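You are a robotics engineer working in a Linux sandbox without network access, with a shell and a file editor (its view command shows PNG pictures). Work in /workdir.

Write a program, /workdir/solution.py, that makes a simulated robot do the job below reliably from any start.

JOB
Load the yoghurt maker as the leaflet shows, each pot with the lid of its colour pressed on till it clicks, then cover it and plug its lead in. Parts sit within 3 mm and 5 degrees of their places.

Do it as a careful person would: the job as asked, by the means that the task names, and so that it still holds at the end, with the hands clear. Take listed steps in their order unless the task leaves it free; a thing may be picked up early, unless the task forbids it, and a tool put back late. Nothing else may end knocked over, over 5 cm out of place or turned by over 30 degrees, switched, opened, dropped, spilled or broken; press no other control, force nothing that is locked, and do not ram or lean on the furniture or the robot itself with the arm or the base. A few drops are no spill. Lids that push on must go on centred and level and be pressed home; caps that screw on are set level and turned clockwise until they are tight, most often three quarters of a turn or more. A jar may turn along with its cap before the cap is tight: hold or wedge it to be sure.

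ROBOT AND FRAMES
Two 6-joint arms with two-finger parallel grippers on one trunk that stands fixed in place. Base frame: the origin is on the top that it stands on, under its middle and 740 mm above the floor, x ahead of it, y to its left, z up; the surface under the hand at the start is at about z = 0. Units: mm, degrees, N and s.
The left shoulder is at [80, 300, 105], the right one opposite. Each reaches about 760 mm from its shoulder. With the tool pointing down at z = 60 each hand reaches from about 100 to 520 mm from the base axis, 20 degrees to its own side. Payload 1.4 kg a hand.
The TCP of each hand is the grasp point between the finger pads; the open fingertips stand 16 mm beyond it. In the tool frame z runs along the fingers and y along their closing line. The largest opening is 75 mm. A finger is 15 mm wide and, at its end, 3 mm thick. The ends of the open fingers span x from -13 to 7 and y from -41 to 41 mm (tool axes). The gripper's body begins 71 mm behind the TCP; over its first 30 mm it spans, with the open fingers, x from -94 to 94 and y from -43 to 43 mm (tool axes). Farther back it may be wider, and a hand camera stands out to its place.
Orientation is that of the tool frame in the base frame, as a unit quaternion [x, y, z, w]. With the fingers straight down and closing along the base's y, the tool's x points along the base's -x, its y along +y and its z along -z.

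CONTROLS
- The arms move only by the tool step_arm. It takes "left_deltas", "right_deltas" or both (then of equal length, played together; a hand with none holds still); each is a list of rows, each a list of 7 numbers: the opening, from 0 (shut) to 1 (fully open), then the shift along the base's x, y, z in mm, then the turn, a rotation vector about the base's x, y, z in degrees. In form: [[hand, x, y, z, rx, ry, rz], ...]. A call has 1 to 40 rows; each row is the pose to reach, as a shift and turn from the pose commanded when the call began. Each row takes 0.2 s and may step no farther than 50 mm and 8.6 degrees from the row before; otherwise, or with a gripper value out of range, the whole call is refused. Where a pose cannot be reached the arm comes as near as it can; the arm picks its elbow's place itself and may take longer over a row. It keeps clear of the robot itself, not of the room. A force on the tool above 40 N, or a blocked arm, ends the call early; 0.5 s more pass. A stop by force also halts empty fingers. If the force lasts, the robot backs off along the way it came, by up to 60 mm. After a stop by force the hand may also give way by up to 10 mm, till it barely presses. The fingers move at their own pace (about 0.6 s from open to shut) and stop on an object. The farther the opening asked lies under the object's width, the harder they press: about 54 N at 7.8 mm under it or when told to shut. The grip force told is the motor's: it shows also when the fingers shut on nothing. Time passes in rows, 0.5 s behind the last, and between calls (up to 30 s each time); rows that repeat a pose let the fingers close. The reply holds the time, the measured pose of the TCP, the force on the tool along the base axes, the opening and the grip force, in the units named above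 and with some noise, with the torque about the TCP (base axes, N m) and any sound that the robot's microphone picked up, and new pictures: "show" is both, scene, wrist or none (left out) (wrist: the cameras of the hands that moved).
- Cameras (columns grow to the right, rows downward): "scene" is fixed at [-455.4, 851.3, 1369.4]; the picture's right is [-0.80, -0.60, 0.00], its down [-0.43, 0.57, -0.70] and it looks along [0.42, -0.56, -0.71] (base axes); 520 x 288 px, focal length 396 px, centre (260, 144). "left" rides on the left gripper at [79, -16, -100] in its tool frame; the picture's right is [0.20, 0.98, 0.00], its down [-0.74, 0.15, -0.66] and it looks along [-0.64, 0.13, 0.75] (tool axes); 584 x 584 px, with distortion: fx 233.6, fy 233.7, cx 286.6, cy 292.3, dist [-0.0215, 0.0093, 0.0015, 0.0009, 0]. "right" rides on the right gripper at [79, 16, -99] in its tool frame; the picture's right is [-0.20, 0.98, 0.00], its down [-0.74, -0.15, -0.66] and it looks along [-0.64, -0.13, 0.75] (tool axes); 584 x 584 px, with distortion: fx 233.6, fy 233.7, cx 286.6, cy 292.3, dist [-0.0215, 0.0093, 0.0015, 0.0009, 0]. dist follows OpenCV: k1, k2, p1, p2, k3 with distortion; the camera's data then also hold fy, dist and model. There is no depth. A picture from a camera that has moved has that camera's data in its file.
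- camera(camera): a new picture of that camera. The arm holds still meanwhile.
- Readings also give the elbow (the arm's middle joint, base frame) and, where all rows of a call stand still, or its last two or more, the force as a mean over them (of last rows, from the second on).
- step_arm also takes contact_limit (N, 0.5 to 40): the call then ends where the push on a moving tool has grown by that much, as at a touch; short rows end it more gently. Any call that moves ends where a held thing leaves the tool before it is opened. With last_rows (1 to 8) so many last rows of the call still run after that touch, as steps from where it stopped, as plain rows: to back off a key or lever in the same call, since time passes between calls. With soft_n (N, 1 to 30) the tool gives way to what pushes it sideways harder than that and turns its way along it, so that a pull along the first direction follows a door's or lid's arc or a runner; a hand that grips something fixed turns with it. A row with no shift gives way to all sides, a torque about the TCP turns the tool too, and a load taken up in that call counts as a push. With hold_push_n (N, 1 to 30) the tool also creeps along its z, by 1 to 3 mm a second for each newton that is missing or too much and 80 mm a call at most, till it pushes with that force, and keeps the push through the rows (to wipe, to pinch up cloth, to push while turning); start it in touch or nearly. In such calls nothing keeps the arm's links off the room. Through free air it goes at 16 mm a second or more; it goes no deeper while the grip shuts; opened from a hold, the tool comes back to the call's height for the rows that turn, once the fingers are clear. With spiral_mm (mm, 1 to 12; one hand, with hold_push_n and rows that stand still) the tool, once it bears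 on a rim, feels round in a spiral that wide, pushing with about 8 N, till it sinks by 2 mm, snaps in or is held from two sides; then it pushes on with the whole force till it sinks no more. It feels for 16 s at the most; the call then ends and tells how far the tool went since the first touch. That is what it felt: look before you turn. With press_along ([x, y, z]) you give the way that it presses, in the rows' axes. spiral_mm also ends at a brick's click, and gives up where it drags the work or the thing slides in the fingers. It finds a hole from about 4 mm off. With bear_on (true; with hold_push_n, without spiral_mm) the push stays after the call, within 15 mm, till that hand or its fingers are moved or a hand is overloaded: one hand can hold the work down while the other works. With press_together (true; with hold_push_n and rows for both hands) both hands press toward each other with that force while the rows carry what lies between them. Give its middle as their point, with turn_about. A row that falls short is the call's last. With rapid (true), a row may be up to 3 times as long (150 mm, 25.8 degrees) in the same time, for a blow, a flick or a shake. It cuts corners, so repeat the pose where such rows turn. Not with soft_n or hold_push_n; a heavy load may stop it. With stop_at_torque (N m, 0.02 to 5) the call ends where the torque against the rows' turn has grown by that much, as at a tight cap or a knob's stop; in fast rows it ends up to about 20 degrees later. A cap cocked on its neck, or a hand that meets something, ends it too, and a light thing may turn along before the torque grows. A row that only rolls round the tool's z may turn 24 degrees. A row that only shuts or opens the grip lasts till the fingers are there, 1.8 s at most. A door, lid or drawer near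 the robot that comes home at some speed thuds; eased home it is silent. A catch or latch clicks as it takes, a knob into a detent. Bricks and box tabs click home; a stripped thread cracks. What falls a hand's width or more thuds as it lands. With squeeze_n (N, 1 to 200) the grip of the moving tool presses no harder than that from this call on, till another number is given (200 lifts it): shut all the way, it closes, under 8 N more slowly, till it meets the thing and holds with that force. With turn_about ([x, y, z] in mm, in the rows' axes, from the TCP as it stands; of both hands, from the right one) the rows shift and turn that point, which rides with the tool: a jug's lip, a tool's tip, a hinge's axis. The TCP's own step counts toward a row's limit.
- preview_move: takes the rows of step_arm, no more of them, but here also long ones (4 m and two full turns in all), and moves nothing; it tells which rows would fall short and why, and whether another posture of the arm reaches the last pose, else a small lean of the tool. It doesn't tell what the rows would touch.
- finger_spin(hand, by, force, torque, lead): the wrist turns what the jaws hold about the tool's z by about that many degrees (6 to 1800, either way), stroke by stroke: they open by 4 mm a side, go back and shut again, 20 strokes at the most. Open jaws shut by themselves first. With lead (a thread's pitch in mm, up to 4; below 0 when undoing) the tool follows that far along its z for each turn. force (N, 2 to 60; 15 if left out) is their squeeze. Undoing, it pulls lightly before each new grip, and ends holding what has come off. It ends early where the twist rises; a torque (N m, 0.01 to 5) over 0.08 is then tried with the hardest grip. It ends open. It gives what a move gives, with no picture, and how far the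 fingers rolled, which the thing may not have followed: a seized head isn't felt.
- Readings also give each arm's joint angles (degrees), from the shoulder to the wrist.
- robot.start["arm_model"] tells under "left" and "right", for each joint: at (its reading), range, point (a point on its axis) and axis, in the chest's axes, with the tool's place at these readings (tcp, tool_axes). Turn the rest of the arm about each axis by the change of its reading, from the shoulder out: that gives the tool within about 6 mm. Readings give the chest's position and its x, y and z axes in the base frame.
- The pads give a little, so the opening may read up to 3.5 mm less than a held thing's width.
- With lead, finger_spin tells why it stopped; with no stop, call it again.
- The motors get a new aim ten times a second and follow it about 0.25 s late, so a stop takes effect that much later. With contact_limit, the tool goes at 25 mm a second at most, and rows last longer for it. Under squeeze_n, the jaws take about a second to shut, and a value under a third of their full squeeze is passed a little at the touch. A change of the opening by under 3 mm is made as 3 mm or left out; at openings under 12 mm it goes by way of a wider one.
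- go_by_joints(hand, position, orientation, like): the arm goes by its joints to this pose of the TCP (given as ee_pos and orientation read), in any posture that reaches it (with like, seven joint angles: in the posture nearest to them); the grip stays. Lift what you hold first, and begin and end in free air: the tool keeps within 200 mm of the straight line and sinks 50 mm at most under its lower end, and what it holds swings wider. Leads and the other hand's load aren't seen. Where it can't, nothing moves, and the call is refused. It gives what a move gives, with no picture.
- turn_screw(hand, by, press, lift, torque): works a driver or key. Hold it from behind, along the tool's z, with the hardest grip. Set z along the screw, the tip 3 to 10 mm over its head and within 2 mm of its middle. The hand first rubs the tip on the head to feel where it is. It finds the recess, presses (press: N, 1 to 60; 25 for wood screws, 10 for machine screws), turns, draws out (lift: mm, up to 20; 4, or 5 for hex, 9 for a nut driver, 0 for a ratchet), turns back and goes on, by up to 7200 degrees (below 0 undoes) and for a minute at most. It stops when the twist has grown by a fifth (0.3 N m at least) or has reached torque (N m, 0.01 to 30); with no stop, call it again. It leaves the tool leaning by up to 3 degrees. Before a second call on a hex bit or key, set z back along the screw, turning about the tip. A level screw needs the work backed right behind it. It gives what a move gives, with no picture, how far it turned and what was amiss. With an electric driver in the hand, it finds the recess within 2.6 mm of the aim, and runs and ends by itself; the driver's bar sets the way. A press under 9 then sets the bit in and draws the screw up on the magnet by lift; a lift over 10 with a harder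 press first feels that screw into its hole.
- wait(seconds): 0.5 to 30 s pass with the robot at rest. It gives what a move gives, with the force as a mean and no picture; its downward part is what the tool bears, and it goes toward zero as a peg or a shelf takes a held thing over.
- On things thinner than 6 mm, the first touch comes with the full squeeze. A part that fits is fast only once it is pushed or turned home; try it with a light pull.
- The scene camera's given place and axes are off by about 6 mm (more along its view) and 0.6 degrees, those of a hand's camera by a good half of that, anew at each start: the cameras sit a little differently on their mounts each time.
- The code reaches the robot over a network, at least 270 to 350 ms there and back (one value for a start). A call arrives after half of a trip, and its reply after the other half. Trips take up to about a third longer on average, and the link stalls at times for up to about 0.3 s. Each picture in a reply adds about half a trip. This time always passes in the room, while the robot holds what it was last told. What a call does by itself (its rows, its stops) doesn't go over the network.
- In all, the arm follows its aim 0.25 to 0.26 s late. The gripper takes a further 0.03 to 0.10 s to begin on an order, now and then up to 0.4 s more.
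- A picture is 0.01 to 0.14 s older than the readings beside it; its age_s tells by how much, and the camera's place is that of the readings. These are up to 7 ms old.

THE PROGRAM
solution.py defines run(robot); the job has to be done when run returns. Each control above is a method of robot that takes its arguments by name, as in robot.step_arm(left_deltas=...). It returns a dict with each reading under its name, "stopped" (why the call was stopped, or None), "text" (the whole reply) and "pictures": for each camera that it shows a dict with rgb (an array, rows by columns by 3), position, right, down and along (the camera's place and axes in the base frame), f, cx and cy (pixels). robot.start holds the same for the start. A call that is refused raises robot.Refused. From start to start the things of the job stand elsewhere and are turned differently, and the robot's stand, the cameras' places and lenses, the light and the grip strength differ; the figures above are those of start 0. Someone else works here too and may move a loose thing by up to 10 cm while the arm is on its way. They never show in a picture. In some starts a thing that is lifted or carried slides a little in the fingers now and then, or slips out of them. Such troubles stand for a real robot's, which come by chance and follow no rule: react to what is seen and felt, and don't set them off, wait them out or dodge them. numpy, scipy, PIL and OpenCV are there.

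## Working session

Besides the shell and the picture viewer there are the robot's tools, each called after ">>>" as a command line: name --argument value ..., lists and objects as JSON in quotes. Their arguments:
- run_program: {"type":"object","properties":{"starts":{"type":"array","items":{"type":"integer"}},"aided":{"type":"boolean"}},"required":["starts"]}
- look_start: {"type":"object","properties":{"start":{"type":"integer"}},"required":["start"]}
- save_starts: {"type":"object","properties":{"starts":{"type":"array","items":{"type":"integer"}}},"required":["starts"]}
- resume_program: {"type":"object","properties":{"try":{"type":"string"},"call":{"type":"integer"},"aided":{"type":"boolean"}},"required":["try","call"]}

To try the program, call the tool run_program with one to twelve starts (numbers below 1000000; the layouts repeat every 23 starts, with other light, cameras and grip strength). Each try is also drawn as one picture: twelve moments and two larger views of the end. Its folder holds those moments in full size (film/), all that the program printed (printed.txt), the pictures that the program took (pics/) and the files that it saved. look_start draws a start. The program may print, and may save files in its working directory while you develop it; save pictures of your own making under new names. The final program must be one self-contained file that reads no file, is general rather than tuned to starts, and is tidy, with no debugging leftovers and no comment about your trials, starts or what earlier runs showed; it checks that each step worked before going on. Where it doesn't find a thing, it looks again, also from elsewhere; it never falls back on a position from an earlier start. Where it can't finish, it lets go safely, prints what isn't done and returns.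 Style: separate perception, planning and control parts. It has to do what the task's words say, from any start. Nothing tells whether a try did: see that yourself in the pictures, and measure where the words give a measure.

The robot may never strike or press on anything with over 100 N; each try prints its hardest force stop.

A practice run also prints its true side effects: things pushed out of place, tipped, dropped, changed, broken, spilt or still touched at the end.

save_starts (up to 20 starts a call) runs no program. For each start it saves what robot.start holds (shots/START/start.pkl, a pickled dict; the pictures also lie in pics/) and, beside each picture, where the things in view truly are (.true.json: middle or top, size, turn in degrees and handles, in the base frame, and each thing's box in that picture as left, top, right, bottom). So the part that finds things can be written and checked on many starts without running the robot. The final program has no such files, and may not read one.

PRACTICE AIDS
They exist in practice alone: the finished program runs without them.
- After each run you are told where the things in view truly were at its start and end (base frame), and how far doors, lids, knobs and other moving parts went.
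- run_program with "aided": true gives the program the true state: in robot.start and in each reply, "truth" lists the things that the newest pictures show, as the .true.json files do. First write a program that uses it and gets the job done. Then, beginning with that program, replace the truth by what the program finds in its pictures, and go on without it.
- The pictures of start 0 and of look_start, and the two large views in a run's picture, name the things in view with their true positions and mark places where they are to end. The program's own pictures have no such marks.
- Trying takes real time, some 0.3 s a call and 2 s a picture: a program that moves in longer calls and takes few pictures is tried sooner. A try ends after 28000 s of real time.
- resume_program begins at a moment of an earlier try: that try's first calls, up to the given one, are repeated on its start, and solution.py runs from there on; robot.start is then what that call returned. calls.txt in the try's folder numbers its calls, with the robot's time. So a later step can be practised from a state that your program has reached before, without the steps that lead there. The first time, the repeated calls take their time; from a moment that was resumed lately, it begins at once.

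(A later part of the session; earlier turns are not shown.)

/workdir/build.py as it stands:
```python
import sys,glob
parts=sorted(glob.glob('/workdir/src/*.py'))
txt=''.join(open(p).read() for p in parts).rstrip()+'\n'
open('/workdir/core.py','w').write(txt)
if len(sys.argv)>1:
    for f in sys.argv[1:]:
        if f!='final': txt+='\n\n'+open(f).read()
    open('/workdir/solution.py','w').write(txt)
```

```bash
cd /workdir && dmesg 2>/dev/null | tail -5; cat /sys/fs/cgroup/memory.events 2>/dev/null; cat src/30_view.py src/50_calibrate.py src/55_scene.py
```

```text
# =============================================================================
# Perception: pictures and edge fitting
# =============================================================================

# An edge's tone is the mix of R, G and B that drops from its inside to its outside.
ANY, LIGHT, DARK = (0, 0, 0), (0.33, 0.33, 0.33), (-0.33, -0.33, -0.33)
TONES = {"yellow": (0.7, 0.1, -0.8), "purple": (0.6, -1.0, 0.4), "white": (0.8, 0, 0), "green": (-0.3, 0.9, -1.0)}

# One finger, from its gripping face, and the hand's body, in the tool frame.
FINGER = np.array([[6.5, 0, 16], [-6.5, 0, 16], [6.5, 2.5, 16], [-6.5, 2.5, 16], [11, 0, -71],
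                   [11, 21.5, -57], [11, 21.5, -71], [-62, 0, -66], [-62, 21.5, -66]])
FULL_OPENING = 75.0
PLAY = 0.7      # how far a true edge may lie from that of its shape


def finger_corners(opening):
    return [(FINGER + [0, opening / 2, 0]) * [1, side, 1] for side in (1, -1)]


class View:
    """A hand camera's picture, white-balanced on the grey of the gripper."""
    GREY_PATCH = np.s_[480:580, 262:332]
    BODY = np.s_[392:, 80:505]

    def __init__(self, picture, mount, tool, opening):
        self.picture, self.mount, self.tool, self.opening = picture, mount, tool, opening
        self.focal = np.array([picture["f"], picture.get("fy", picture["f"])])
        self.centre = np.array([picture["cx"], picture["cy"]])
        self.distortion = picture.get("dist", [0.0] * 5)
        rgb = cv2.GaussianBlur(np.asarray(picture["rgb"], np.float32), (0, 0), 0.7)
        grey = rgb[self.GREY_PATCH].mean((0, 1))
        gain = grey.mean() / grey
        self.image = np.minimum(rgb * gain, 255 * gain.min()).astype(np.float32)
        self.classes, self.level = self._classify(grey.mean())
        self.clear = self._clear_of_hand()
        self.blockers = []

    def _classify(self, grey):
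        """Colour class masks, and the table's brightness."""
        red, green, blue = cv2.split(self.image + 12)
        a, b = np.log(red / green), np.log(blue / green)
        table = (a < -0.2) & (np.abs(b) < 0.12)
        level = float(np.median(green[table])) if table.sum() > 3000 else 2.3 * grey + 12
        neutral = (np.abs(a) < 0.17) & (np.abs(b) < 0.2)
        masks = {"table": table,
                 "yellow": (b < -0.33) & (a > -0.2) & (a < 0.33) & (red > 0.55 * level),
                 "purple": (b > 0.2) & (a > 0.08),
                 "green": (a < -0.25) & (b < -0.14),
                 "pale": neutral & (red > 0.7 * level),
                 "white": neutral & (red > min(1.05 * level, 215)),
                 "dark": neutral & (green < 0.62 * level)}
        return {name: mask.astype(np.float32) for name, mask in masks.items()}, level

    def _clear_of_hand(self):
        hand = np.zeros(self.image.shape[:2], np.uint8)
        for corners in finger_corners(self.opening):
            pixels = self.project(apply(self.tool, corners))
            cv2.fillConvexPoly(hand, cv2.convexHull(np.round(pixels).astype(np.int32)), 1)
        hand[self.BODY] = 1
        hand[[0, -1]] = hand[:, [0, -1]] = 1
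        return 1 - cv2.dilate(hand, np.ones((7, 7), np.uint8)).astype(np.float32)

    @property
    def camera(self):
        return self.tool @ self.mount

    @property
    def eye(self):
        return self.camera[:3, 3]

    def project(self, points):
        camera = self.camera
        local = (np.asarray(points, float) - camera[:3, 3]) @ camera[:3, :3]
        depth = np.maximum(local[..., 2], 1e-3)
        x, y = np.clip(local[..., 0] / depth, -2, 2), np.clip(local[..., 1] / depth, -2, 2)
        k1, k2, p1, p2, k3 = self.distortion
        r = x * x + y * y
        lens = np.stack([x * k + 2 * p1 * x * y + p2 * (r + 2 * x * x),
                         y * k + p1 * (r + 2 * y * y) + 2 * p2 * x * y], -1)
        return lens * self.focal + self.centre

    @staticmethod
    def sample(layer, pixels, how=cv2.INTER_LINEAR):
        grid = np.asarray(pixels, np.float32)
        flat = grid.reshape(-1, grid.shape[-2], 2)
        return cv2.remap(layer, flat, None, how).reshape(grid.shape[:-1] + layer.shape[2:])

    def sees(self, points):
        """Which points are in the picture and hidden by neither hand nor blockers."""
        seen = self.sample(self.clear, self.project(points)) > 0.99
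        for pose, radius, height in self.blockers:
            local = inverse(pose)
            seen &= ~crosses_cylinder(apply(local, self.eye), apply(local, points), radius, height)
        return seen

    def share(self, name, points):
        """Share of the visible points that are of a colour class; nan if most are hidden."""
        seen = self.sees(points)
        if seen.mean() < 0.35:
            return math.nan
        return float(self.sample(self.classes[name], self.project(points))[seen].mean())

    def find_edges(self, pixels, normals, tones, reach):
        """Offsets along the normals to the best edge within reach, and its contrast."""
        steps = np.arange(-reach - 1.25, reach + 1.3, 0.25)
        profile = self.sample(self.image, pixels[:, None] + normals[:, None] * steps[:, None], cv2.INTER_CUBIC)
        drop = profile[:, :-8] - profile[:, 8:]
        toned = np.einsum("nsc,nc->ns", drop, tones)
        strength = np.where(tones.any(1)[:, None], toned, np.linalg.norm(drop, axis=2) / 1.7) / self.level
        before, at, after = strength[:, :-2], strength[:, 1:-1], strength[:, 2:]
        steps = steps[5:-5]
        peaks = np.where((at >= before) & (at > after), at, 0)
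        best = np.arange(len(at)), np.argmax(peaks * np.exp(-0.6 * (steps / reach) ** 2), 1)
        bend = np.minimum(before[best] - 2 * at[best] + after[best], -1e-9)
        return steps[best[1]] + np.clip((before[best] - after[best]) / bend, -1, 1) / 8, peaks[best]


def crosses_cylinder(eye, points, radius, height):
    """Which sight lines from the eye to the points pass through an upright cylinder."""
    ray = points - eye
    a = np.maximum(ray[..., 0] ** 2 + ray[..., 1] ** 2, 1e-9)
    b = ray[..., :2] @ eye[:2] / a
    root = np.sqrt(np.maximum(b * b - (eye[:2] @ eye[:2] - radius ** 2) / a, 0))
    rise = np.where(np.abs(ray[..., 2]) < 1e-9, 1e-9, ray[..., 2])
    foot, top = -eye[2] / rise, (height - eye[2]) / rise
    enter = np.maximum(np.maximum(-b - root, np.minimum(foot, top)), 0)
    leave = np.minimum(np.minimum(-b + root, np.maximum(foot, top)), 1)
    return leave > enter


def edge(start, end, tone, count=8):
    """Samples of a straight edge that has its inside on the left, as rows (point, tangent, tone)."""
    start, end = np.asarray(start, float), np.asarray(end, float)
    points = start + np.outer((np.arange(count) + 1) / (count + 1), end - start)
    return np.c_[points, np.tile(np.r_[(end - start) / length(end - start), tone], (count, 1))]


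def arc(radius, z, tone, eye=None, side=0, centre=(0, 0, 0), count=48):
    """Samples of a level circle: all of it, or its side that faces (1) or shuns (-1) the eye."""
    angles = np.arange(count) * 360 / count
    points = np.add(centre, radius * unit(angles)) + z * UP
    rows = np.c_[points, unit(angles + 90), np.tile(tone, (count, 1))]
    if side:
        sight = (eye - points) / np.linalg.norm(eye - points, axis=1)[:, None]
        rows = rows[side * (sight * unit(angles)).sum(1) > 0.03]
    return rows


@dataclass
class Fit:
    pose: np.ndarray
    share: float        # of the visible edge samples that the picture confirms
    count: int          # of confirmed samples

    @property
    def score(self):
        return self.share * self.count


def best_fit(fits):
    return max(fits, key=lambda fit: fit.score)


def fit_edges(view, shape, start, freedom, reaches=(8, 5, 3, 2), faint=0.03, masked=True):
    """Move a shape from its start pose till its edges lie on those of the picture.

    shape(eye) gives the edge samples seen from an eye in its own frame; freedom holds
    the expected errors of the start pose, as a shift and a turn in that frame.
    """
    freedom = np.maximum(np.asarray(freedom, float), 1e-3)
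    x, nudges = np.zeros(6), np.eye(6) * 0.01
    for reach in reaches:
        pose = start @ twist(x)
        rows = shape(apply(inverse(pose), view.eye))
        if masked and len(rows):
            rows = rows[view.sees(apply(pose, rows[:, :3]))]
        if len(rows) < 6:
            return Fit(start, 0.0, 0)
        points = rows[:, :3]
        pixels = view.project(apply(pose, points))
        along = view.project(apply(pose, points + 0.1 * rows[:, 3:6])) - pixels
        normals = along[:, ::-1] * [-1, 1] / np.maximum(np.linalg.norm(along, axis=1), 1e-9)[:, None]
        offsets, contrast = view.find_edges(pixels, normals, rows[:, 6:], reach)
        slopes = np.stack([((view.project(apply(start @ twist(x + nudge), points)) - pixels) * normals).sum(1)
                           for nudge in nudges], 1) / 0.01
        step, scale = np.zeros(6), max(0.5, reach / 4)
        for width in (4, 2, 1, 1):
            misses = offsets - slopes @ step
            weights = (contrast > faint) / (1 + (misses / (scale * width)) ** 2) / (2 * scale) ** 2
            information = slopes.T @ (slopes * weights[:, None]) + np.diag(freedom ** -2)
            step = np.linalg.solve(information, slopes.T @ (weights * offsets) - x / freedom ** 2)
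        x = x + step
    tolerance = np.clip(PLAY * view.focal[0] / np.linalg.norm(apply(pose, points) - view.eye, axis=1), 0.8, 1.6)
    good = (contrast > faint) & (np.abs(offsets - slopes @ step) < tolerance)
    return Fit(start @ twist(x), float(good.mean()), int(good.sum()))


def finger_edges(_eye):
    """The outline of the fully open fingers."""
    near, far, outer = [6.55, 37.5, 15.9], [-6.5, 37.5, 15.9], [6.55, 40, 15.9]
    bend, root, knee, hip = [-16.6, 37.5, 1.6], [-41.2, 37.5, -35.2], [9, 43.4, -14.2], [10.4, 52.7, -40]
    rows = np.vstack([edge(near, far, DARK, 3), edge(far, bend, DARK, 5), edge(bend, root, DARK, 9),
                      edge(knee, outer, DARK, 8), edge(hip, knee, DARK, 10), edge(outer, near, DARK, 1)])
    return np.vstack([rows, rows * [1, -1, 1, -1, 1, -1, 1, 1, 1]])


def measure_mount(views):
    """The camera's true place on the hand, from where the open fingers show in the pictures."""
    errors = []
    for view in views:
        fit = fit_edges(view, finger_edges, view.tool, [3.3, 3.3, 3.5, 0.35, 0.35, 0.35],
                        (16, 12, 8, 5, 3, 2), masked=False)
        if fit.share > 0.6:
            errors.append(untwist(inverse(fit.pose) @ view.camera @ inverse(views[0].mount)))
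    if not errors:
        raise Trouble("the fingers are not to be seen in the hand camera")
    return twist(np.median(errors, 0)) @ views[0].mount


# =============================================================================
# Perception: where the arms truly are
# =============================================================================

class Calibration:
    """An arm's camera mount, the offsets of its six joints and the shift and tilt of its foot."""
    EXPECTED = np.array([0.7, 0.8, 0.8, 2.5, 2.0, 2.5, 7.0, 4.0, 3.0, 0.4, 0.8])

    def __init__(self, linkage):
        self.linkage, self.mount = linkage, None
        self.adopt(np.zeros(len(self.EXPECTED)))

    def adopt(self, offsets):
        self.offsets = offsets.copy()
        base = shift(*self.linkage.base)
        self.foot = base @ twist(np.r_[offsets[6:], 0]) @ inverse(base)
        self.unfoot = inverse(self.foot)

    def tool(self, joints):
        """The true tool pose at these joint readings."""
        return self.foot @ self.linkage.forward(joints + self.offsets[:6])

    def joints(self, tool):
        """The joint readings at which the tool truly has this pose."""
        return self.linkage.joints(self.unfoot @ tool) - self.offsets[:6]

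    def room(self, tool):
        """How far the joints stay from their limits in this pose; below zero if it is out of reach."""
        true = self.linkage.joints(self.unfoot @ tool)
        return min(self.linkage.room(true - self.offsets[:6]), true[2] - self.linkage.LOW[2])


def calibrate(shots, groups):
    """Set the joint offsets so that all sightings of each thing agree.

    shots maps each view to its arm's calibration and the joints as they were read.
    """
    arms = list(dict.fromkeys(arm for arm, _ in shots.values()))
    views = list(shots)
    every = [(index, one) for index, members in enumerate(groups) for one in members]
    if not every:
        return
    thing = np.array([index for index, _ in every])
    shot = np.array([views.index(one.view) for _, one in every])
    local = np.array([one.local for _, one in every])
    height = np.array([MIDDLE[one.kind] for _, one in every])
    distance = np.linalg.norm(local, axis=1)[:, None]
    doubt = np.array([[{"maker": 0.01, "lid": 0.02}.get(one.kind, 0.05)] for _, one in every])
    across, along = 1 + 0.006 * distance, 1 + doubt * distance * (1 + distance / 400)
    split = len(Calibration.EXPECTED) * len(arms)

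    def set_offsets(x):
        for arm, offsets in zip(arms, x[:split].reshape(len(arms), -1)):
            arm.adopt(offsets)
        for view, (arm, joints) in shots.items():
            view.tool = arm.tool(joints)

    def misses(x):
        set_offsets(x)
        cameras = np.array([view.camera for view in views])[shot]
        ray = np.einsum("nij,nj->ni", cameras[:, :3, :3], local / distance)
        miss = cameras[:, :3, 3] + ray * distance - np.c_[x[split:].reshape(-1, 2)[thing], height]
        deep = ray * (miss * ray).sum(1)[:, None]
        scaled = (miss - deep) / across + deep / along
        softened = scaled / (1 + (scaled ** 2).sum(1)[:, None] / 9) ** 0.35
        return np.r_[softened.ravel(), x[:split] / np.tile(Calibration.EXPECTED, len(arms))]

    start = np.concatenate([arm.offsets for arm in arms] + [members[0].place[:2] for members in groups])
    set_offsets(least_squares(misses, start, max_nfev=25, x_scale="jac").x)


def calibrate_by_survey(shots):
    """Calibrate the arms on the things that a round of pictures shows. Returns the maker's pose, or None."""
    views = list(shots)

    def repeated(sightings, gate):
        return [members for members in group(sightings, gate) if len(members) > 1]

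    coloured = [one for view in views for one in find_things(view, 3) if one.colour in ("yellow", "purple")]
    calibrate(shots, repeated(coloured, lambda one: 20 + 6 * one.error))
    calibrate(shots, repeated(coloured, lambda one: 20 + 3 * one.error))
    maker = find_maker(views)
    if maker is None:
        return None
    wells = [members for members in maker_sightings(views, maker) if members]
    for view in views:
        view.blockers = [(maker, RADIUS["maker"], HEIGHT["maker"])]
    sightings = [one for view in views for one in find_things(view, 1)]
    for view in views:
        view.blockers = []
    calibrate(shots, wells + repeated(sightings, lambda one: 15 + 2 * one.error))
    return find_maker(views)


# =============================================================================
# Perception: the map of the table
# =============================================================================

def pose_in_hand(tool, thing):
    """How a standing thing sits between the fingers that have just shut on it, in the tool frame."""
    heading = bearing(np.cross(tool[:3, 1], UP))
    yaw = heading + 180 if thing.kind == "plug" else heading
    pose = inverse(tool) @ standing(thing.place, yaw)
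    up = pose[:3, 2] * [1, 0, 1] / math.hypot(pose[0, 2], pose[2, 2])
    across = np.array([0.0, math.copysign(1, pose[1, 1]), 0.0])
    pose[:3, :3], pose[1, 3] = np.transpose([np.cross(across, up), across, up]), 0.0
    return pose


def measure_load(view, load):
    """Update a held thing's pose in the tool frame: it can slide along the fingers and pivot between them."""
    pivot = shift(0, 0, MIDDLE[load.kind] - 8)

    def shape(eye):
        return held_edges(load, apply(pivot, eye)) - np.r_[pivot[:3, 3], np.zeros(6)]

    def fit_from(x, z, doubt, reaches):
        start = view.tool @ load.pose @ pivot @ shift(x, 0, z)
        return fit_edges(view, shape, start, [doubt, 0.3, doubt, 0, doubt, 0], reaches)

    kept = fit_from(0, 0, 1.5, (4, 3, 2, 2))
    slid = best_fit(fit_from(x, z, 3, (8, 5, 3, 2, 2)) for x, z in product((-8, -4, 0, 4, 8), (-12, -8, -4, 0, 4)))
    fit = slid if slid.score > 1.15 * kept.score else kept
    if fit.share > 0.55:
        load.pose = inverse(view.tool) @ fit.pose @ inverse(pivot)


class Scene:
    """What the pictures so far tell: the maker, what is in it, the loose things and the bare table."""

    def __init__(self):
        self.maker = None
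        self.fitted = []    # things in or on the maker, posed in its frame
        self.loose = []
        self.hints = []     # places where something went missing
        self.bare = np.zeros(GRID.shape[:2], bool)

    def on_maker(self, part):
        return replace(part, pose=self.maker.pose @ part.pose)

    def things(self):
        """Everything known, posed in the base frame."""
        return self.loose + [self.maker] + [self.on_maker(part) for part in self.fitted] if self.maker else self.loose

    def solids(self, without=()):
        return [solid for thing in self.things() if thing not in without for solid in thing.solids]

    def of_kind(self, kind, colour):
        """The loose things of this sort that are worth going to."""
        things = [thing for thing in self.loose if (thing.kind, thing.colour) == (kind, colour)]
        most = max((thing.support for thing in things), default=0)
        return [thing for thing in things if thing.support > min(0.5 * most, 0.7)]

    def take_in(self, view, held=None):
        """Bring the map up to date with a picture."""
        view.blockers = [thing.blocker for thing in self.things() + [held] if thing and thing not in self.loose]
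        self.loose = [thing for thing in self.loose if not self._is_gone(view, thing)]
        for one in find_things(view, 0.7):
            self._add(one)
        view.blockers = []
        table, seen = overhead(view, "table", 0)
        near = np.linalg.norm(GRID - view.eye, axis=2) < 2.3 * view.eye[2]
        self.bare |= ndimage.binary_erosion((table > 0.7) & (seen > 0.9) & near, iterations=2)

    @staticmethod
    def _is_gone(view, thing):
        size = 6 if thing.kind in ("cover", "plug") else 16
        if length(view.eye - thing.place) > 25 * size or thing.error > size:
            return False
        return view.share("table", apply(thing.pose, rings((size, 1.5 * size), MIDDLE[thing.kind]))) > 0.9

    def _add(self, one):
        if apart(one.place, self.maker.place) < RADIUS["maker"] + 15:
            return
        pose, support = standing(one.place, one.yaw), one.share / one.error ** 0.5
        for thing in sorted(self.loose, key=lambda thing: length(thing.place - one.place)):
            gate = min(70, 15 + 2 * (thing.error + one.error))
            if (thing.kind, thing.colour) == (one.kind, one.colour) and apart(thing.place, one.place) < gate:
                thing.support += support
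                if one.error < max(thing.error, 3.5):
                    thing.pose, thing.error = pose, one.error
                return
        if one.error < 5:
            self.loose = [thing for thing in self.loose if "plug" in (thing.kind, one.kind)
                          or apart(thing.place, one.place) > RADIUS[thing.kind] + RADIUS[one.kind] - 20]
        self.loose.append(Thing(one.kind, one.colour, pose, one.error, support))

    def confirm(self, view, thing, doubt):
        """Measure a loose thing in a close picture. False if it is not where it was."""
        view.blockers = [other.blocker for other in self.things() if other is not thing and other.error < 8]
        fit = fit_standing(view, thing, doubt, 5.0, 0.8) or fit_standing(view, thing, doubt + 9, 10.0, 0.8)
        view.blockers = []
        if fit:
            thing.pose, thing.error, thing.support = fit[0].pose, 1.5, thing.support + 1
        return bool(fit)

    def forget(self, thing):
        self.loose = [other for other in self.loose if other is not thing]
        self.hints.append(thing.place)

    def lifted(self, thing):
        self.loose.remove(thing)
        self.bare |= np.linalg.norm(GRID - thing.place, axis=2) < RADIUS[thing.kind] + 15

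    def track_maker(self, view, held=None, doubt=5.0):
        """Measure the maker, with what stands in it, in a close picture. False if it does not show."""
        parts, sure = [Thing("maker", "white", np.eye(4))] + self.fitted, 0.52
        if held and held.kind == "cover":       # only the lids show well through it
            parts, sure = [part for part in self.fitted if part.kind == "lid"], 0.35

        def fit_from(x, y, doubt):
            return fit_maker(view, shift(x, y, 0) @ self.maker.pose, doubt, partial(stack_edges, parts))

        view.blockers = [held.blocker] if held else []
        fit = best_fit([fit_from(0, 0, doubt / 2), fit_from(0, 0, doubt)])
        if fit.share < sure:    # it may have been moved
            steps = range(-105, 106, 15)
            far = best_fit(fit_from(x, y, 10) for x, y in product(steps, steps) if math.hypot(x, y) < 112)
            fit = far if far.score > 1.1 * fit.score and far.share > 0.8 * sure else fit
        view.blockers = []
        if fit.share < 0.6 * sure or fit.count < 35:
            return False
        self.maker.pose = standing(apply(fit.pose, DECK * UP) - DECK * UP, bearing(fit.pose[:, 0]))
        return True

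    def track_socket(self, view, held):
        """Measure the socket's boss from above."""
        view.blockers = [(held.pose, 18.0, HEIGHT["plug"])]
        fits = [fit_edges(view, boss_edges, self.maker.pose, [doubt, doubt, 0.3, 0, 0, 0.3], reaches)
                for doubt, reaches in ((2, (5, 3, 2, 2)), (6, (20, 14, 10, 6, 4, 3, 2)))]
        view.blockers = []
        fit = max(fits, key=lambda fit: fit.count)
        if fit.share > 0.55 and fit.count > 15:
            self.maker.pose = fit.pose
        return fit.share > 0.55 and fit.count > 15

    def admit(self, view, part):
        """Count a part, posed in the maker's frame, as fitted if the picture shows it there."""
        thing = self.on_maker(part)
        fit = fit_edges(view, thing.edges, thing.pose, [3, 3, 2, 0, 0, 0], (8, 5, 3, 2))
        if fit.share > 0.3:
            self.fitted.append(part)
        return fit.share > 0.3

    def has_room(self, thing, place, margin=8.0):
        return all(apart(solid, place) > solid[2] + RADIUS[thing.kind] + margin for solid in self.solids([thing]))

    def free_spots(self, thing):
        """Places on the bare table with room for the thing and for fingers round it."""
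        bare = self.bare if thing.kind != "cover" else ndimage.binary_closing(self.bare, iterations=5)
        room = ndimage.distance_transform_edt(bare, CELL)
        for x, y, radius, _ in self.solids([thing]):
            room = np.minimum(room, np.hypot(GRID[..., 0] - x, GRID[..., 1] - y) - radius - 25)
        return GRID[::3, ::3][room[::3, ::3] > RADIUS[thing.kind] - 4]
```

```bash
cd /workdir && cat src/40_shapes.py src/45_find.py
```

```text
# =============================================================================
# Perception: the shapes of the things
# =============================================================================

# A thing's frame lies in the middle of its foot. The maker's x points to its socket, the plug's to its nose.
RADIUS = {"pot": 27.3, "lid": 28.0, "maker": 115.0, "cover": 107.0, "plug": 24.0}
HEIGHT = {"pot": 64.0, "lid": 16.0, "maker": 52.0, "cover": 84.0, "plug": 16.0}
MIDDLE = {"pot": 58.0, "lid": 8.0, "maker": 44.0, "cover": 75.0, "plug": 8.0}
WELLS = np.vstack([np.zeros(3), 72 * unit(np.arange(6) * 60.0)])
WELL_FLOOR, DECK, FILL_LEVEL, LID_SEAT = 24.0, 44.0, 58.0, 76.5
PLUG_SEAT = standing((149.0, 0.0, 14.0), 180)
PLUG_NOSE = 11.0
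PLUG_BOXES = [((-15.6, -9.4, 0.5), (15.6, 9.4, 15.6)), ((15, -6.8, 4.5), (26.8, 6.8, 11.5)),
              ((-27, -3.5, 5), (-15, 3.5, 11))]


@dataclass(eq=False)
class Thing:
    kind: str
    colour: str
    pose: np.ndarray
    error: float = 10.0     # how far its place may be off
    support: float = 0.0    # how much the pictures vouch for it

    @property
    def place(self):
        return self.pose[:3, 3]

    @property
    def name(self):
        return f"{self.colour} {self.kind}" if self.kind in ("pot", "lid") else self.kind

    @property
    def blocker(self):
        """The cylinder that it hides things behind."""
        if self.kind == "cover":
            return raised(self.pose, 60), 16.0, 24.0
        return self.pose, RADIUS[self.kind], HEIGHT[self.kind]

    @property
    def solids(self):
        """Upright cylinders (x, y, radius, top) that fill it out."""
        parts = {"maker": [(0, 0, 115, 48), (117, 0, 20, 36), (0, 85, 45, 42)],
                 "cover": [(0, 0, 107, 52), (0, 0, 85, 61), (0, 0, 16, 84)], "plug": [(0, 0, 14, 16)]}
        return [(*apply(self.pose, (x, y, 0))[:2], radius, self.place[2] + top)
                for x, y, radius, top in parts.get(self.kind, [(0, 0, RADIUS[self.kind], HEIGHT[self.kind])])]

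    def edges(self, eye):
        """Samples of its edges that show from an eye in its own frame."""
        if self.kind in ("pot", "lid"):
            return (pot_edges if self.kind == "pot" else lid_edges)(eye, self.colour)
        return {"maker": maker_edges, "cover": cover_edges, "plug": plug_edges}[self.kind](eye)


def flanks(radius, foot, top, tone, eye, count=4):
    """The two upright outlines of a cylinder."""
    half = math.degrees(math.acos(min(1.0, radius / length(eye[:2]))))
    left, right = radius * unit(bearing(eye) - half), radius * unit(bearing(eye) + half)
    return np.vstack([edge(left + top * UP, left + foot * UP, tone, count),
                      edge(right + foot * UP, right + top * UP, tone, count)])


def lid_edges(eye, colour):
    tone = TONES[colour]
    return np.vstack([arc(27.6, 14.7, tone, eye, -1), arc(27.6, 0.5, tone, eye, 1)])


def pot_edges(eye, colour):
    """The yoghurt's surface and the label. A white label is faint, so the yoghurt's foot stands in for it."""
    tone = np.array(TONES[colour])
    rows = [arc(21.5, FILL_LEVEL, TONES["white"], eye, -1), flanks(27.3, 23.8, 44.1, tone, eye)]
    if colour != "white":
        return np.vstack(rows + [arc(27.3, 44.1, -tone, eye, 1), arc(27.3, 23.8, tone, eye, 1)])
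    rows.append(arc(21.5, FILL_LEVEL, LIGHT, eye, 1, count=24))
    if eye[2] > 1.8 * length(eye[:2]):
        return np.vstack(rows + [arc(27.3, 23.8, tone, eye, 1)])
    return np.vstack(rows + [arc(23.1, 2.5, tone, eye, 1), flanks(25.1, 7, 21, tone, eye, 3)])


def held_edges(thing, eye):
    """In the hand's shadow what is white may be darker than what lies behind it, but any label shows well."""
    if thing.kind == "pot":
        tone = np.array(TONES[thing.colour])
        return np.vstack([arc(21.5, FILL_LEVEL, ANY, eye, -1, count=32), arc(27.3, 44.1, -tone, eye, 1),
                          arc(27.3, 23.8, tone, eye, 1), arc(23.1, 2.5, ANY, eye, 1, count=16)])
    rows = thing.edges(eye)
    if thing.colour == "white":
        rows[:, 6:] = ANY
    return rows


def maker_edges(eye):
    rows = [arc(114.7, 51.3, ANY, eye, -1, count=90)]
    for well in WELLS:
        rows += [arc(29.7, DECK, ANY, eye, 1, well, 30), arc(28.2, 41.2, ANY, eye, -1, well, 30)]
    return np.vstack(rows)


def knob_edges(eye):
    return np.vstack([arc(14.0, 83.8, ANY, eye, -1, count=32), flanks(15.7, 69.5, 82.5, ANY, eye, 6),
                      arc(11.7, 60.3, (-0.6, 0, -0.6), eye, 1, count=32)])


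def cover_edges(eye):
    return np.vstack([knob_edges(eye), arc(107.0, 0.5, (0, -0.5, -0.5), eye, 1, count=40)])


def crosses_box(eye, points, low, high):
    """Which sight lines through the points meet a box, before or behind them."""
    ray = points - eye
    ray = np.where(np.abs(ray) < 1e-9, 1e-9, ray)
    one, other = (low - eye) / ray, (high - eye) / ray
    return np.minimum(one, other).max(1) < np.maximum(one, other).min(1)


def box_outline(boxes, tone, eye, spacing):
    """The outline of a group of boxes, each given by two opposite corners."""
    rows = [np.zeros((0, 9))]
    for (low, high), axis, out_i, out_j in product(boxes, range(3), (-1, 1), (-1, 1)):
        i, j = (axis + 1) % 3, (axis + 2) % 3
        start = np.array(low, float)
        start[i], start[j] = (high if out_i > 0 else low)[i], (high if out_j > 0 else low)[j]
        end = start.copy()
        end[axis] = high[axis]
        faces_i, faces_j = (eye - start)[i] * out_i > 0, (eye - start)[j] * out_j > 0
        if faces_i == faces_j:
            continue
        if (out_i * out_j > 0) != faces_i:
            start, end = end, start
        part = edge(start, end, tone, max(1, int(length(end - start) / spacing) - 1))
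        for other in boxes:
            if other != (low, high):
                part = part[~crosses_box(eye, part[:, :3], np.subtract(other[0], 0.7), np.add(other[1], 0.7))]
        rows.append(part)
    return np.vstack(rows)


def plug_edges(eye):
    return box_outline(PLUG_BOXES, (0, -0.5, -0.5), eye, 2.5)


def boss_edges(eye):
    """The outline of the socket's boss where it stands out against the table."""
    rows = box_outline([((105, -16.7, 8.7), (132.4, 16.7, 35.3))], TONES["white"], eye, 1.5)
    return rows[~crosses_cylinder(eye, eye + 2 * (rows[:, :3] - eye), RADIUS["maker"] + 1.5, HEIGHT["maker"] + 1)]


def stack_edges(parts, eye):
    """The edges of things that stand together in the maker's frame and hide each other."""
    every = []
    for part in parts:
        rows = part.edges(apply(inverse(part.pose), eye))
        rows[:, :3], rows[:, 3:6] = apply(part.pose, rows[:, :3]), rows[:, 3:6] @ part.pose[:3, :3].T
        for other in parts:
            if other is not part and other.kind in ("pot", "lid"):
                rows = rows[~crosses_cylinder(eye - other.place, rows[:, :3] - other.place,
                                              RADIUS[other.kind], HEIGHT[other.kind])]
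        every.append(rows)
    return np.vstack(every)


def rings(radii, z, count=16):
    return np.vstack([radius * unit(np.arange(count) * 360 / count) + z * UP for radius in radii])


def front(radius, levels, eye):
    """Points on the side of a cylinder that faces the eye."""
    return np.vstack([radius * unit(bearing(eye) + np.linspace(-50, 50, 9)) + z * UP for z in levels])


def looks_right(view, thing):
    """Whether the picture has the thing's colours where they belong."""
    eye = apply(inverse(thing.pose), view.eye)
    colour = "pale" if thing.colour == "white" else thing.colour

    def share(name, points):
        return view.share(name, apply(thing.pose, points))

    if thing.colour == "white" and eye[2] - MIDDLE[thing.kind] > 3.5 * length(eye[:2]):
        return False    # from straight above, any pot looks like a white lid
    on_table = not share("table", front(39, (0,), eye)) < 0.35
    if thing.kind == "pot":
        label = front(27, (28, 34, 40), eye)
        if thing.colour == "white":
            labelled = on_table and share("table", label) < 0.3 and share("yellow", label) + share("purple", label) < 0.1
        else:
            labelled = share(colour, label) > 0.5
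        return labelled and share("pale", rings((6, 12, 17), FILL_LEVEL)) > 0.85
    if thing.kind == "lid":
        return on_table and share(colour, rings((6, 13, 19, 24), 15)) > 0.85
    if thing.kind == "cover":
        return (share("green", front(14, (71, 75, 79), eye)) > 0.6 and share("green", rings((45, 70, 95), 55)) < 0.15
                and not share("table", front(107, (8, 20, 32), eye)) < 0.5)
    beside = [(x, y, 0) for x in (-12, 0, 12, 24) for y in (-30, 30)]
    return share("dark", rings((3, 6), 16, 8)) > 0.8 and share("table", beside) > 0.45



# =============================================================================
# Perception: finding things in pictures
# =============================================================================

CELL, SIGHT = 5.0, 880.0
GRID = np.stack(np.meshgrid(np.arange(-120, 950, CELL), np.arange(-900, 901, CELL), [0.0], indexing="ij"), -1)[:, :, 0]


def overhead(view, name, z):
    """A colour class as seen from above on a level plane, and where that plane is seen."""
    pixels = view.project(GRID + z * UP)
    seen = view.sample(view.clear, pixels) * (np.linalg.norm(GRID - view.eye, axis=2) < SIGHT)
    return view.sample(view.classes[name], pixels) * seen, seen


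def overhead_of_all(views, name, z):
    parts = [overhead(view, name, z) for view in views]
    seen = sum(part[1] for part in parts)
    return sum(part[0] for part in parts) / np.maximum(seen, 1), np.minimum(seen, 1)


def ring_share(layer, inner, outer, least=0.5):
    """For each cell, the class's share in a ring round it; nan where too little is seen."""
    steps = np.arange(-(outer // CELL), outer // CELL + 1) * CELL
    distance = np.hypot(*np.meshgrid(steps, steps))
    kernel = ((distance >= inner) & (distance <= outer)).astype(np.float32)
    hits, seen = (cv2.filter2D(part, -1, kernel / kernel.sum(), borderType=cv2.BORDER_CONSTANT) for part in layer)
    return np.where(seen > least, hits / np.maximum(seen, 1e-6), np.nan)


def peaks(score, least, apart, most):
    """Places of the best local maxima of a score over the grid."""
    score = cv2.GaussianBlur(np.nan_to_num(score, nan=0.0), (0, 0), 1)
    cells = np.argwhere((score == ndimage.maximum_filter(score, int(apart / CELL))) & (score > least))
    places = []
    for cell in sorted(map(tuple, cells), key=lambda cell: -score[cell]):
        if all(length(GRID[cell] - other) > apart / 2 for other in places):
            places.append(GRID[cell])
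    return places[:most]


def round_spots(view, name, z, radius, most, margin=8):
    """Places where a colour class fills a disc and little of the ring round it, the nearest first."""
    layer = overhead(view, name, z)
    inside, around = ring_share(layer, 0, radius), ring_share(layer, radius + margin, radius + margin + 8, 0.3)
    return sorted(peaks(np.where(inside > 0.6, inside - around, 0), 0.3, 45, most),
                  key=lambda place: length(place - view.eye))


def pot_spots(view):
    """Places with a white disc over them, or with a pale top over something that stands out on the table."""
    table = overhead(view, "table", 6)
    upright = (ring_share(table, 0, 18) < 0.3) & (ring_share(overhead(view, "pale", FILL_LEVEL), 0, 17) > 0.8)
    feet = peaks(np.where(upright, ring_share(table, 31, 39), 0), 0.3, 45, 12)
    return round_spots(view, "white", FILL_LEVEL, 19, 14) + feet


@dataclass(eq=False)
class Sighting:
    """One thing in one picture."""
    view: View
    kind: str
    colour: str
    local: np.ndarray   # its middle in the camera's frame
    yaw: float
    share: float

    @property
    def place(self):
        """Where its sight line puts its foot on the table."""
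        ray = self.view.camera[:3, :3] @ self.local
        return (self.view.eye + ray * (MIDDLE[self.kind] - self.view.eye[2]) / ray[2]) * [1, 1, 0]

    @property
    def error(self):
        """How far that place may be off."""
        return 1 + 0.008 * length(self.local) ** 2 / max(self.view.eye[2] - MIDDLE[self.kind], 1)


def sighting(view, thing, share):
    local = apply(inverse(view.camera) @ thing.pose, MIDDLE[thing.kind] * UP)
    return Sighting(view, thing.kind, thing.colour, local, bearing(thing.pose[:, 0]), share)


def reaches_for(view, place, doubt):
    """Search widths in pixels that narrow down from a doubt in mm."""
    widest = 2 + 1.2 * doubt * view.focal[0] / length(view.eye - place)
    return [reach for reach in (24, 16, 10, 6, 4) if reach < widest + 2] + [3, 2, 2]


def fit_standing(view, thing, doubt, rise, enough=2.0):
    """A thing on the table as this picture has it, with the share of its edges found; None if it is not there.

    Its colours have to be right too, unless enough of its edges are found.
    """
    freedom = [doubt, doubt, rise, 0, 0, 12 if thing.kind == "plug" else 0]
    fit = fit_edges(view, thing.edges, thing.pose, freedom, reaches_for(view, thing.place, doubt))
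    found = replace(thing, pose=fit.pose)
    stands = fit.share > 0.63 and fit.count >= 14 and abs(found.place[2]) < 4 + 3 * rise
    return (found, fit.share) if stands and (fit.share > enough or looks_right(view, found)) else None


def plug_ways(view, place):
    """The likeliest turns of a plug lying here: its lead leaves at the tail."""
    def evidence(yaw):
        pose = standing(place, yaw)
        body = [(x, y, 10) for x in (-12, 0, 12) for y in (-6, 0, 6)] + [(22, 0, 8), (-22, 0, 8), (-30, 0, 5)]
        around = [(x, y, 4) for x in (-10, 0, 10) for y in (-19, 19)] + [(40, y, 4) for y in (-8, 0, 8)]
        return np.nan_to_num(view.share("dark", apply(pose, body)) - view.share("dark", apply(pose, around)))

    best = max(range(0, 360, 15), key=evidence)
    return best, best + 180


def has_lead(view, plug):
    """Whether more that is dark lies behind the plug than before it."""
    def dark(x):
        points = [(x * ahead, y, 4) for ahead in (36, 42, 48, 54) for y in range(-14, 15, 2)]
        return np.nan_to_num(1 - view.share("table", apply(plug.pose, points)))

    return dark(-1) > dark(1) + 0.03


def candidates(view):
    """Guesses at things in a picture, as lists of alternatives."""
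    for place in pot_spots(view):
        label = place + front(27, (28, 34, 40), view.eye - place)
        colours = [colour for colour in ("yellow", "purple") if view.share(colour, label) > 0.15] or ["white"]
        yield [Thing("pot", colour, standing(place)) for colour in colours]
    for colour in ("yellow", "purple", "white"):
        for place in round_spots(view, colour, 10, 26, 8):
            yield [Thing("lid", colour, standing(place))]
    for place in round_spots(view, "green", MIDDLE["cover"], 13, 4, 20):
        yield [Thing("cover", "green", standing(place))]
    for place in round_spots(view, "dark", 10, 9, 4, 22):
        yield [Thing("plug", "dark", standing(place, yaw)) for yaw in plug_ways(view, place)]


def find_things(view, slack):
    """Sightings of loose things; slack is the doubt in the camera's tilt, in degrees."""
    found, blockers = [], list(view.blockers)
    for guesses in candidates(view):
        rise = 1.5 + math.radians(slack) * length(guesses[0].place - view.eye)
        fits = [fit for fit in (fit_standing(view, guess, rise + 8, rise) for guess in guesses)
                if fit and (fit[0].kind != "plug" or has_lead(view, fit[0]))]
        if fits:
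            thing, share = max(fits, key=lambda fit: fit[1])
            found.append(sighting(view, thing, share))
            view.blockers.append(thing.blocker)
    view.blockers = blockers
    return found


def group(sightings, gate):
    """Sort sightings into groups that show the same thing."""
    groups = []
    for one in sorted(sightings, key=lambda one: one.error):
        near = [(length(one.place - members[0].place), index) for index, members in enumerate(groups)
                if (members[0].kind, members[0].colour) == (one.kind, one.colour)
                and all(other.view is not one.view for other in members)]
        if near and min(near)[0] < gate(one):
            groups[min(near)[1]].append(one)
        else:
            groups.append([one])
    return groups


def fit_maker(view, pose, doubt, shape=maker_edges):
    """The maker's pose in this view, starting from one that may be off by doubt."""
    return fit_edges(view, shape, pose, [doubt, doubt, 2.5, 0.6, 0.6, doubt * 0.7], reaches_for(view, pose[:3, 3], doubt))


def socket_evidence(views, pose):
    """How well a boss and, a quarter turn on, a panel stand out from the maker in this pose."""
    boss = [[x, y, 28.0] for x in (120, 124, 128) for y in (-9, 0, 9)]
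    panel = [[x, 119.0, z] for x in (-30, -20, -10, 0, 10, 20, 30) for z in (14, 22, 30)]
    beside = [[x, y, 28.0] for x in (124, 128) for y in (-32, -28, 28, 32)]
    score = 0.0
    for view in views:
        kept, view.blockers = view.blockers, [(pose, RADIUS["maker"], HEIGHT["maker"])]
        score += np.nan_to_num(view.share("table", apply(pose, beside)) - 2 * view.share("table", apply(pose, boss)))
        score += np.nan_to_num(2 * view.share("green", apply(pose, panel)))
        view.blockers = kept
    return score


def find_maker(views):
    """The empty maker's pose, or None."""
    inside = ring_share(overhead_of_all(views, "pale", DECK), 0, 100)
    around = ring_share(overhead_of_all(views, "table", DECK), 125, 150, 0.3)
    for place in peaks(np.where(inside > 0.6, inside + around, 0), 0.9, 150, 3):
        whole = apply(standing(place), rings((50, 100), DECK))
        best = max(views, key=lambda view: view.sees(whole).mean() / length(view.eye - place))
        fit = max((fit_maker(best, standing(place, yaw), 12) for yaw in range(0, 60, 10)), key=lambda fit: fit.count)
        if fit.share > 0.55 and fit.count > 60:
            pose = standing(fit.pose[:3, 3] * [1, 1, 0], bearing(fit.pose[:, 0]))
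            return max((pose @ turn(2, 60 * k) for k in range(6)), key=lambda pose: socket_evidence(views, pose))
    return None


def maker_sightings(views, pose):
    """For every other outer well, its sightings in the views that show the maker well."""
    fits = [(view, fit_maker(view, pose, 6)) for view in views]
    return [[sighting(view, Thing("maker", "white", fit.pose @ shift(*well)), fit.share)
             for view, fit in fits if fit.share > 0.55 and fit.count > 70] for well in WELLS[1::2]]
```

```bash
cd /workdir && cat trc; ./trc 028_start8 88 120 | cut -c1-220; echo; ./trc 028_start12 200 225 | cut -c1-220
```

```text
#!/bin/bash
# ./trc RUN FROM TO : trace lines between call numbers
awk -v a=${2:-0} -v b=${3:-99999} '$1+0>=a && $1+0<=b' /workdir/runs/$1*/trace.txt | sed -E "s/(\| )?(left|right) joints allow a turn.*z of: \[[^]]*\]? ?\|?//; s/\| (left|right) joints allow.*//; s/out of reach, approached as far as the arm can//; s/array\(//g" | grep -vE '^[0-9]+ [0-9]+s ! *$' | cut -c1-${W:-200}
92 217s  drift 0.81
92 217s  maker True [ 393.  -303.     2.9] 102.03 0.82/201 n2 ([ 400.1, -300.4,    0. ]), 102.0)
92 217s STEP 2 load_pot ('white', 0) cpu49
92 217s plan 1 fit right white pot [ 528.1 -658.3    0. ] t35/0 [ 393.  -303.    26.9] 3.34
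94 226s  drift 1.85
94 226s  confirm white pot True [ 528.7 -657.7    2.1] 0.86/62 ([ 533., -651.,    0.]), 0)
94 226s plan 1 fit right white pot [ 528.7 -657.7    2.1] t35/0 [ 393.  -303.    26.9] 3.34
97 231s  confirm white pot True [ 529.6 -657.     2.9] 0.86/62 ([ 533., -651.,    0.]), 0)
109 249s  sink -2.74 off [-1.   0.5] F [ 3.8 -3.2 -0.3]
113 256s  drift 0.99
113 256s  load [-2.5  0.2 34.9] pitch 34.33 lean 0.36 [ 527.8 -655.3   66.6] 0.94/50 0.96/50 w 53.2 ([ 531., -650.,   64.]), 0)
113 256s TROUBLE load_pot there is no room to fit the white pot in this grip
117 265s  drift 0.91
117 265s  load [-2.2  0.3 34.7] pitch 34.25 lean 1.49 [ 523.8 -653.1   29. ] 0.88/46 0.90/47 w 53.2 ([ 528., -648.,   25.]), 2)

201 443s  confirm purple pot True [ 405.2 -191.8    2.9] 0.93/69 ([ 416., -188.,    0.]), 0)
217 468s  sink -0.62 off [-1.1  0.8] F [ 0.2 -1.6  0.3]
221 475s  load [-3.5 -0.2 33.1] pitch 33.37 lean 0.57 [ 395.7 -179.    63.7] 0.91/49 0.93/50 w 53.2 ([ 406., -175.,   58.]), 0)
221 475s TROUBLE load_pot there is no room to fit the purple pot in this grip
225 484s  load [-2.3 -0.4 32. ] pitch 32.09 lean 1.05 [ 401.6 -185.7   37.8] 0.87/45 0.89/47 w 53.2 ([ 411., -183.,   33.]), 1)
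```

```bash
cd /workdir && cat dev1.py | head -80; cat tmp/p0.py
```

```text
import os,pickle,glob,json,time,sys
os.system('python3 /workdir/build.py')
from core import *
np.set_printoptions(precision=2,suppress=True,linewidth=200)
def readpose(o,h):
    T=shift(*o[h+'_ee_pos']); T[:3,:3]=Rotation.from_quat(o[h+'_orientation']).as_matrix(); return T
def campose(p):
    T=shift(*p['position']); T[:3,:3]=Rotation.from_matrix(np.array([p['right'],p['down'],p['along']]).T).as_matrix(); return T
def rawview(o,h):
    T=readpose(o,h); p=o['pictures'][h]; return View(p,inverse(T)@campose(p),T,o[h+'_grip_width'])
def bgr(v): return np.clip(v.image,0,255).astype(np.uint8)[...,::-1].copy()
def dots(im,px,col,s=1,o=(0,0),r=1):
    for p in (np.asarray(px)-o+.5)*s-.5:
        if abs(p).max()<3000: cv2.circle(im,(int(p[0]*16),int(p[1]*16)),int(r*14),col,-1,cv2.LINE_AA,4)
def crop(v,P,half=60,size=400,sets=(),label=None,raw=False):
    c=np.round(v.project(np.array(P))).astype(int); o=c-half
    src=v.picture['rgb'][...,::-1] if raw else bgr(v)
    im=np.pad(src,((600,600),(600,600),(0,0)))[o[1]+600:o[1]+600+2*half,o[0]+600:o[0]+600+2*half]
    im=cv2.resize(im,(size,size),interpolation=cv2.INTER_CUBIC)
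    for pts,col in sets: dots(im,v.project(pts),col,size/2/half,o)
    im=im[::-1,::-1].copy()
    if label: cv2.putText(im,str(label),(3,14),0,.5,(0,0,255),1)
    return im
def outline(v,shape,pose):
    r=shape(apply(inverse(pose),v.eye)); P=apply(pose,r[:,:3]); return P[v.sees(P)] if len(P) else P
def tile(ims,cols,out='tmp/a.png'):
    ims=list(ims)
    while len(ims)%cols: ims.append(ims[0]*0)
    cv2.imwrite(out,np.vstack([np.hstack(ims[i:i+cols]) for i in range(0,len(ims),cols)]))
def views_of(run,cal='runs/011_start1/cal.pkl',h='right'):
    ex=pickle.load(open(cal,'rb')); L=pickle.load(open(f'runs/{run}/log.pkl','rb'))[0]; i=int(h=='right')
    c=Calibration(Linkage(h)); c.adopt(ex['off'][i]); out=[]
    for n,o in enumerate(L):
        if h in o.get('pictures',{}) and h+'_ee_pos' in o:
            v=View(o['pictures'][h],ex['mount'][i],c.tool(c.linkage.joints(readpose(o,h))),o[h+'_grip_width']); v.n=n; v.o=o; out.append(v)
    return out,ex['M']
def rectify(v,pose,u,w,res=.1):
    """picture warped on the plane pose @ (u,w,0)"""
    U,W=np.meshgrid(np.arange(*u,res),np.arange(w[1],w[0],-res)); px=v.project(apply(pose,np.dstack([U,W,0*U])))
    im=np.clip(v.sample(v.image,px,cv2.INTER_CUBIC),0,255); im=((im/255)**.7*255).astype(np.uint8)[...,::-1].copy()
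    for x in range(int(np.ceil(u[0]/5)*5),int(u[1]),5):
        X=int((x-u[0])/res); im[::6,X]=(0,0,255); cv2.putText(im,str(x),(X,10),0,.35,(0,255,255))
    for y in range(int(np.ceil(w[0]/5)*5)+5,int(w[1]),5):
        Y=int((w[1]-y)/res); im[Y,::6]=(0,0,255); cv2.putText(im,str(y),(0,Y),0,.35,(0,255,255))
    return im
def rviews(run,keep=lambda x:True):
    """views recorded by exp/dev.py"""
    d=glob.glob(f'runs/{run}*')[0]; V,log=pickle.load(open(d+'/views.pkl','rb')); out={}; off=0
    F=sorted(glob.glob(d+'/pics/*.png')); F=[f for f in F if not os.path.basename(f).startswith('000')]
    keys=list(dict.fromkeys((x['n'],x['arm']) for x in V)); byn={(int(os.path.basename(f).split('_')[0]),os.path.basename(f).split('_')[1][:-4]):f for f in F}
    if not all(k in byn for k in keys):
        ks=sorted(byn); idx={}
        for k in keys:
            x=[x for x in V if (x['n'],x['arm'])==k][0]
            idx[k]=min((q for q in ks if q[1]==k[1]),key=lambda q:length(np.subtract(json.load(open(byn[q][:-4]+'.json'))['position'],x['pic']['position'])))
        byn={k:byn[q] for k,q in idx.items()}
    for x in V:
        k=(x['n'],x['arm'])
        if x['n'] in out: out[x['n']].bys.append(x['by']); continue
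        if not keep(x): continue
        v=View(dict(x['pic'],rgb=cv2.imread(byn[k])[...,::-1].copy()),x['mount'],x['tool'],x['opening']); v.n=x['n']; v.bys=[x['by']]; v.truth=x['truth']; v.arm=x['arm']
        S=Scene(); S.maker=x['maker'] and Thing(**x['maker']); S.fitted=[Thing(**t) for t in x['fitted']]; S.loose=[Thing(**t) for t in x['loose']]; v.scene=S; v.load=x['load'] and Thing(**x['load']); out[v.n]=v
    return out
def judged(v,shape,pose):
    """(good points, bad points) of a shape's visible edges"""
    r=shape(apply(inverse(pose),v.eye)); r=r[v.sees(apply(pose,r[:,:3]))]; P=apply(pose,r[:,:3]); px=v.project(P)
    al=v.project(apply(pose,r[:,:3]+.1*r[:,3:6]))-px; n=al[:,::-1]*[-1,1]/np.linalg.norm(al,axis=1)[:,None]
    o,c=v.find_edges(px,n,r[:,6:],2); g=(c>.03)&(abs(o)<.8); return [(P[g],(0,255,0)),(P[~g],(0,0,255))]
class FakeArm:
    def __init__(s,n,st):
        s.name=n; s.linkage=Linkage(n); s.calibration=Calibration(s.linkage); s.calibration.adopt(st[0]); s.calibration.mount=st[1]
        s.tool=s.calibration.tool(s.linkage.joints(st[2])); s.load=None
def state(run,i):
    st=pickle.loads(pickle.load(open(glob.glob(f'runs/{run}*')[0]+'/states.pkl','rb'))[i]); S=Scene()
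    for k,v in st['scene'].items(): setattr(S,k,[Thing(**t) for t in v] if k in('loose','fitted') else Thing(**v) if k=='maker' else v)
    A=[FakeArm(n,a) for n,a in zip(('left','right'),st['arms'])]
    return S,A,Planner(S,A)
def desc(a,p): return f"t{lean(p@DOWN):.0f}/{wrap(bearing(np.cross(p[:3,1],UP))-bearing(p[:3,3]-a.linkage.base)):.0f}"
from dev1 import *
sys.path.insert(0,'tmp'); from lay import layout
ex=pickle.load(open('runs/011_start1/cal.pkl','rb'))
OFF=np.array(eval(os.environ.get('OFF','0,0,0')),float)
class FA:
    def __init__(s,n):
        s.name=n; s.linkage=Linkage(n); s.calibration=Calibration(s.linkage); s.calibration.mount=ex['mount'][n=='right']; s.tool=stance(s,-60*s.linkage.side,190,175,3)
CO=dict(quince='yellow',damson='purple',plain='white')
def scene_of(s):
    S=Scene()
    for t in layout(s):
        n=t['name'].split(); P=np.r_[t['centre'][:2],0]+OFF
        if 'maker' in n: S.maker=Thing('maker','white',standing(apply(standing(P,t['yaw']+180),[-9.5,-4.2,0]),t['yaw']+180))
        elif 'lid' in n: S.loose.append(Thing('lid',n[0],standing(P),2,2))
        elif 'pot' in n: S.loose.append(Thing('pot',CO[n[0]],standing(P),2,2))
        elif 'cover' in n: S.loose.append(Thing('cover','green',standing(P),2,2))
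    m=S.maker
    pl=standing((227,430,0),180) if s==12 else standing(m.place+(72,186,0),135) if s in(7,9,13,14,21,22) else standing((277,-71 if s in (18,20) else -120,0),180)
    pl=shift(*OFF)@pl if s not in(7,9,13,14,21,22) else pl
    S.loose.append(Thing('plug','dark',pl,2,2)); S.bare[:]=(GRID[...,0]>0)&(GRID[...,0]<700)&(abs(GRID[...,1])<500)
    return S
def desc(a,p): 
    return f"t{lean(p@DOWN):.0f}/{wrap(bearing(np.cross(p[:3,1],UP))-bearing(p[:3,3]-a.linkage.base)):.0f}"
def sim(s,S=None):
    S=S or scene_of(s); A=[FA('left'),FA('right')]; P=Planner(S,A); out=[]; t0=time.time()
    plug=S.of_kind('plug','dark')[0]
    try: ang=P.maker_turn(plug)
    except Trouble as e: ang=0; out.append('NOTURN')
    out.append(f'turn{ang}')
    n=math.ceil(abs(ang)/45)
    for i in range(n):
        try: m=P.stroke(ang/n); out.append(f's{m.cost:.1f}')
        except Trouble: out.append('NOSTROKE')
        S.maker.pose=S.maker.pose@turn(2,ang/n)
    def go(a,sh,op,load=None):
        try: P.route(a,sh.top,op,load)
        except Trouble: out.append('NOROUTE')
        a.tool=sh.top
    for kind,z,L in (('pot',WELL_FLOOR,LEAFLET),('lid',LID_SEAT,LEAFLET),('cover',DECK,[('green',0)])):
        for c,w in L:
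            seat=WELLS[w]+z*UP; goal=apply(S.maker.pose,seat); tag=''
            if not S.of_kind(kind,c): continue
            for k in range(5):
                m=P.next_move(S.of_kind(kind,c),goal)
                if m is None: out.append(f'{tag}NONE:{kind}{c}{[t.place[:2] for t in S.of_kind(kind,c)]}'); break
                go(m.arm,m.pick,75)
                if m.action=='drag': m.thing.pose=standing(m.thing.place+.85*(m.goal-m.thing.place)); tag+='D'; continue
                load=replace(m.thing,pose=pose_in_hand(m.pick.pose,m.thing)); S.lifted(m.thing); d=P.drop_site(m.arm,load,m.goal); go(m.arm,d,54,load)
                if m.action=='fit':
                    S.fitted.append(replace(m.thing,pose=standing(seat))); out.append(f'{tag}{lean(m.pick.pose@DOWN):.0f}'+(f'({m.cost:.0f})' if m.cost>7 else '')); break
                m.thing.pose=standing(m.goal); S.loose.append(m.thing); tag+=f'{m.arm.name[0]}{lean(m.pick.pose@DOWN):.0f}>'
        out.append('|')
    m=P.plugging(plug,S.maker.pose); out.append(f'plug {m.arm.name[0]} {desc(m.arm,m.pick.pose)} c{m.cost:.1f}' if m else 'NOPLUG')
    print(s,' '.join(out),f'{time.time()-t0:.0f}s',flush=True)
if __name__=='__main__':
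    for s in map(int,sys.argv[1:]): sim(s)
```

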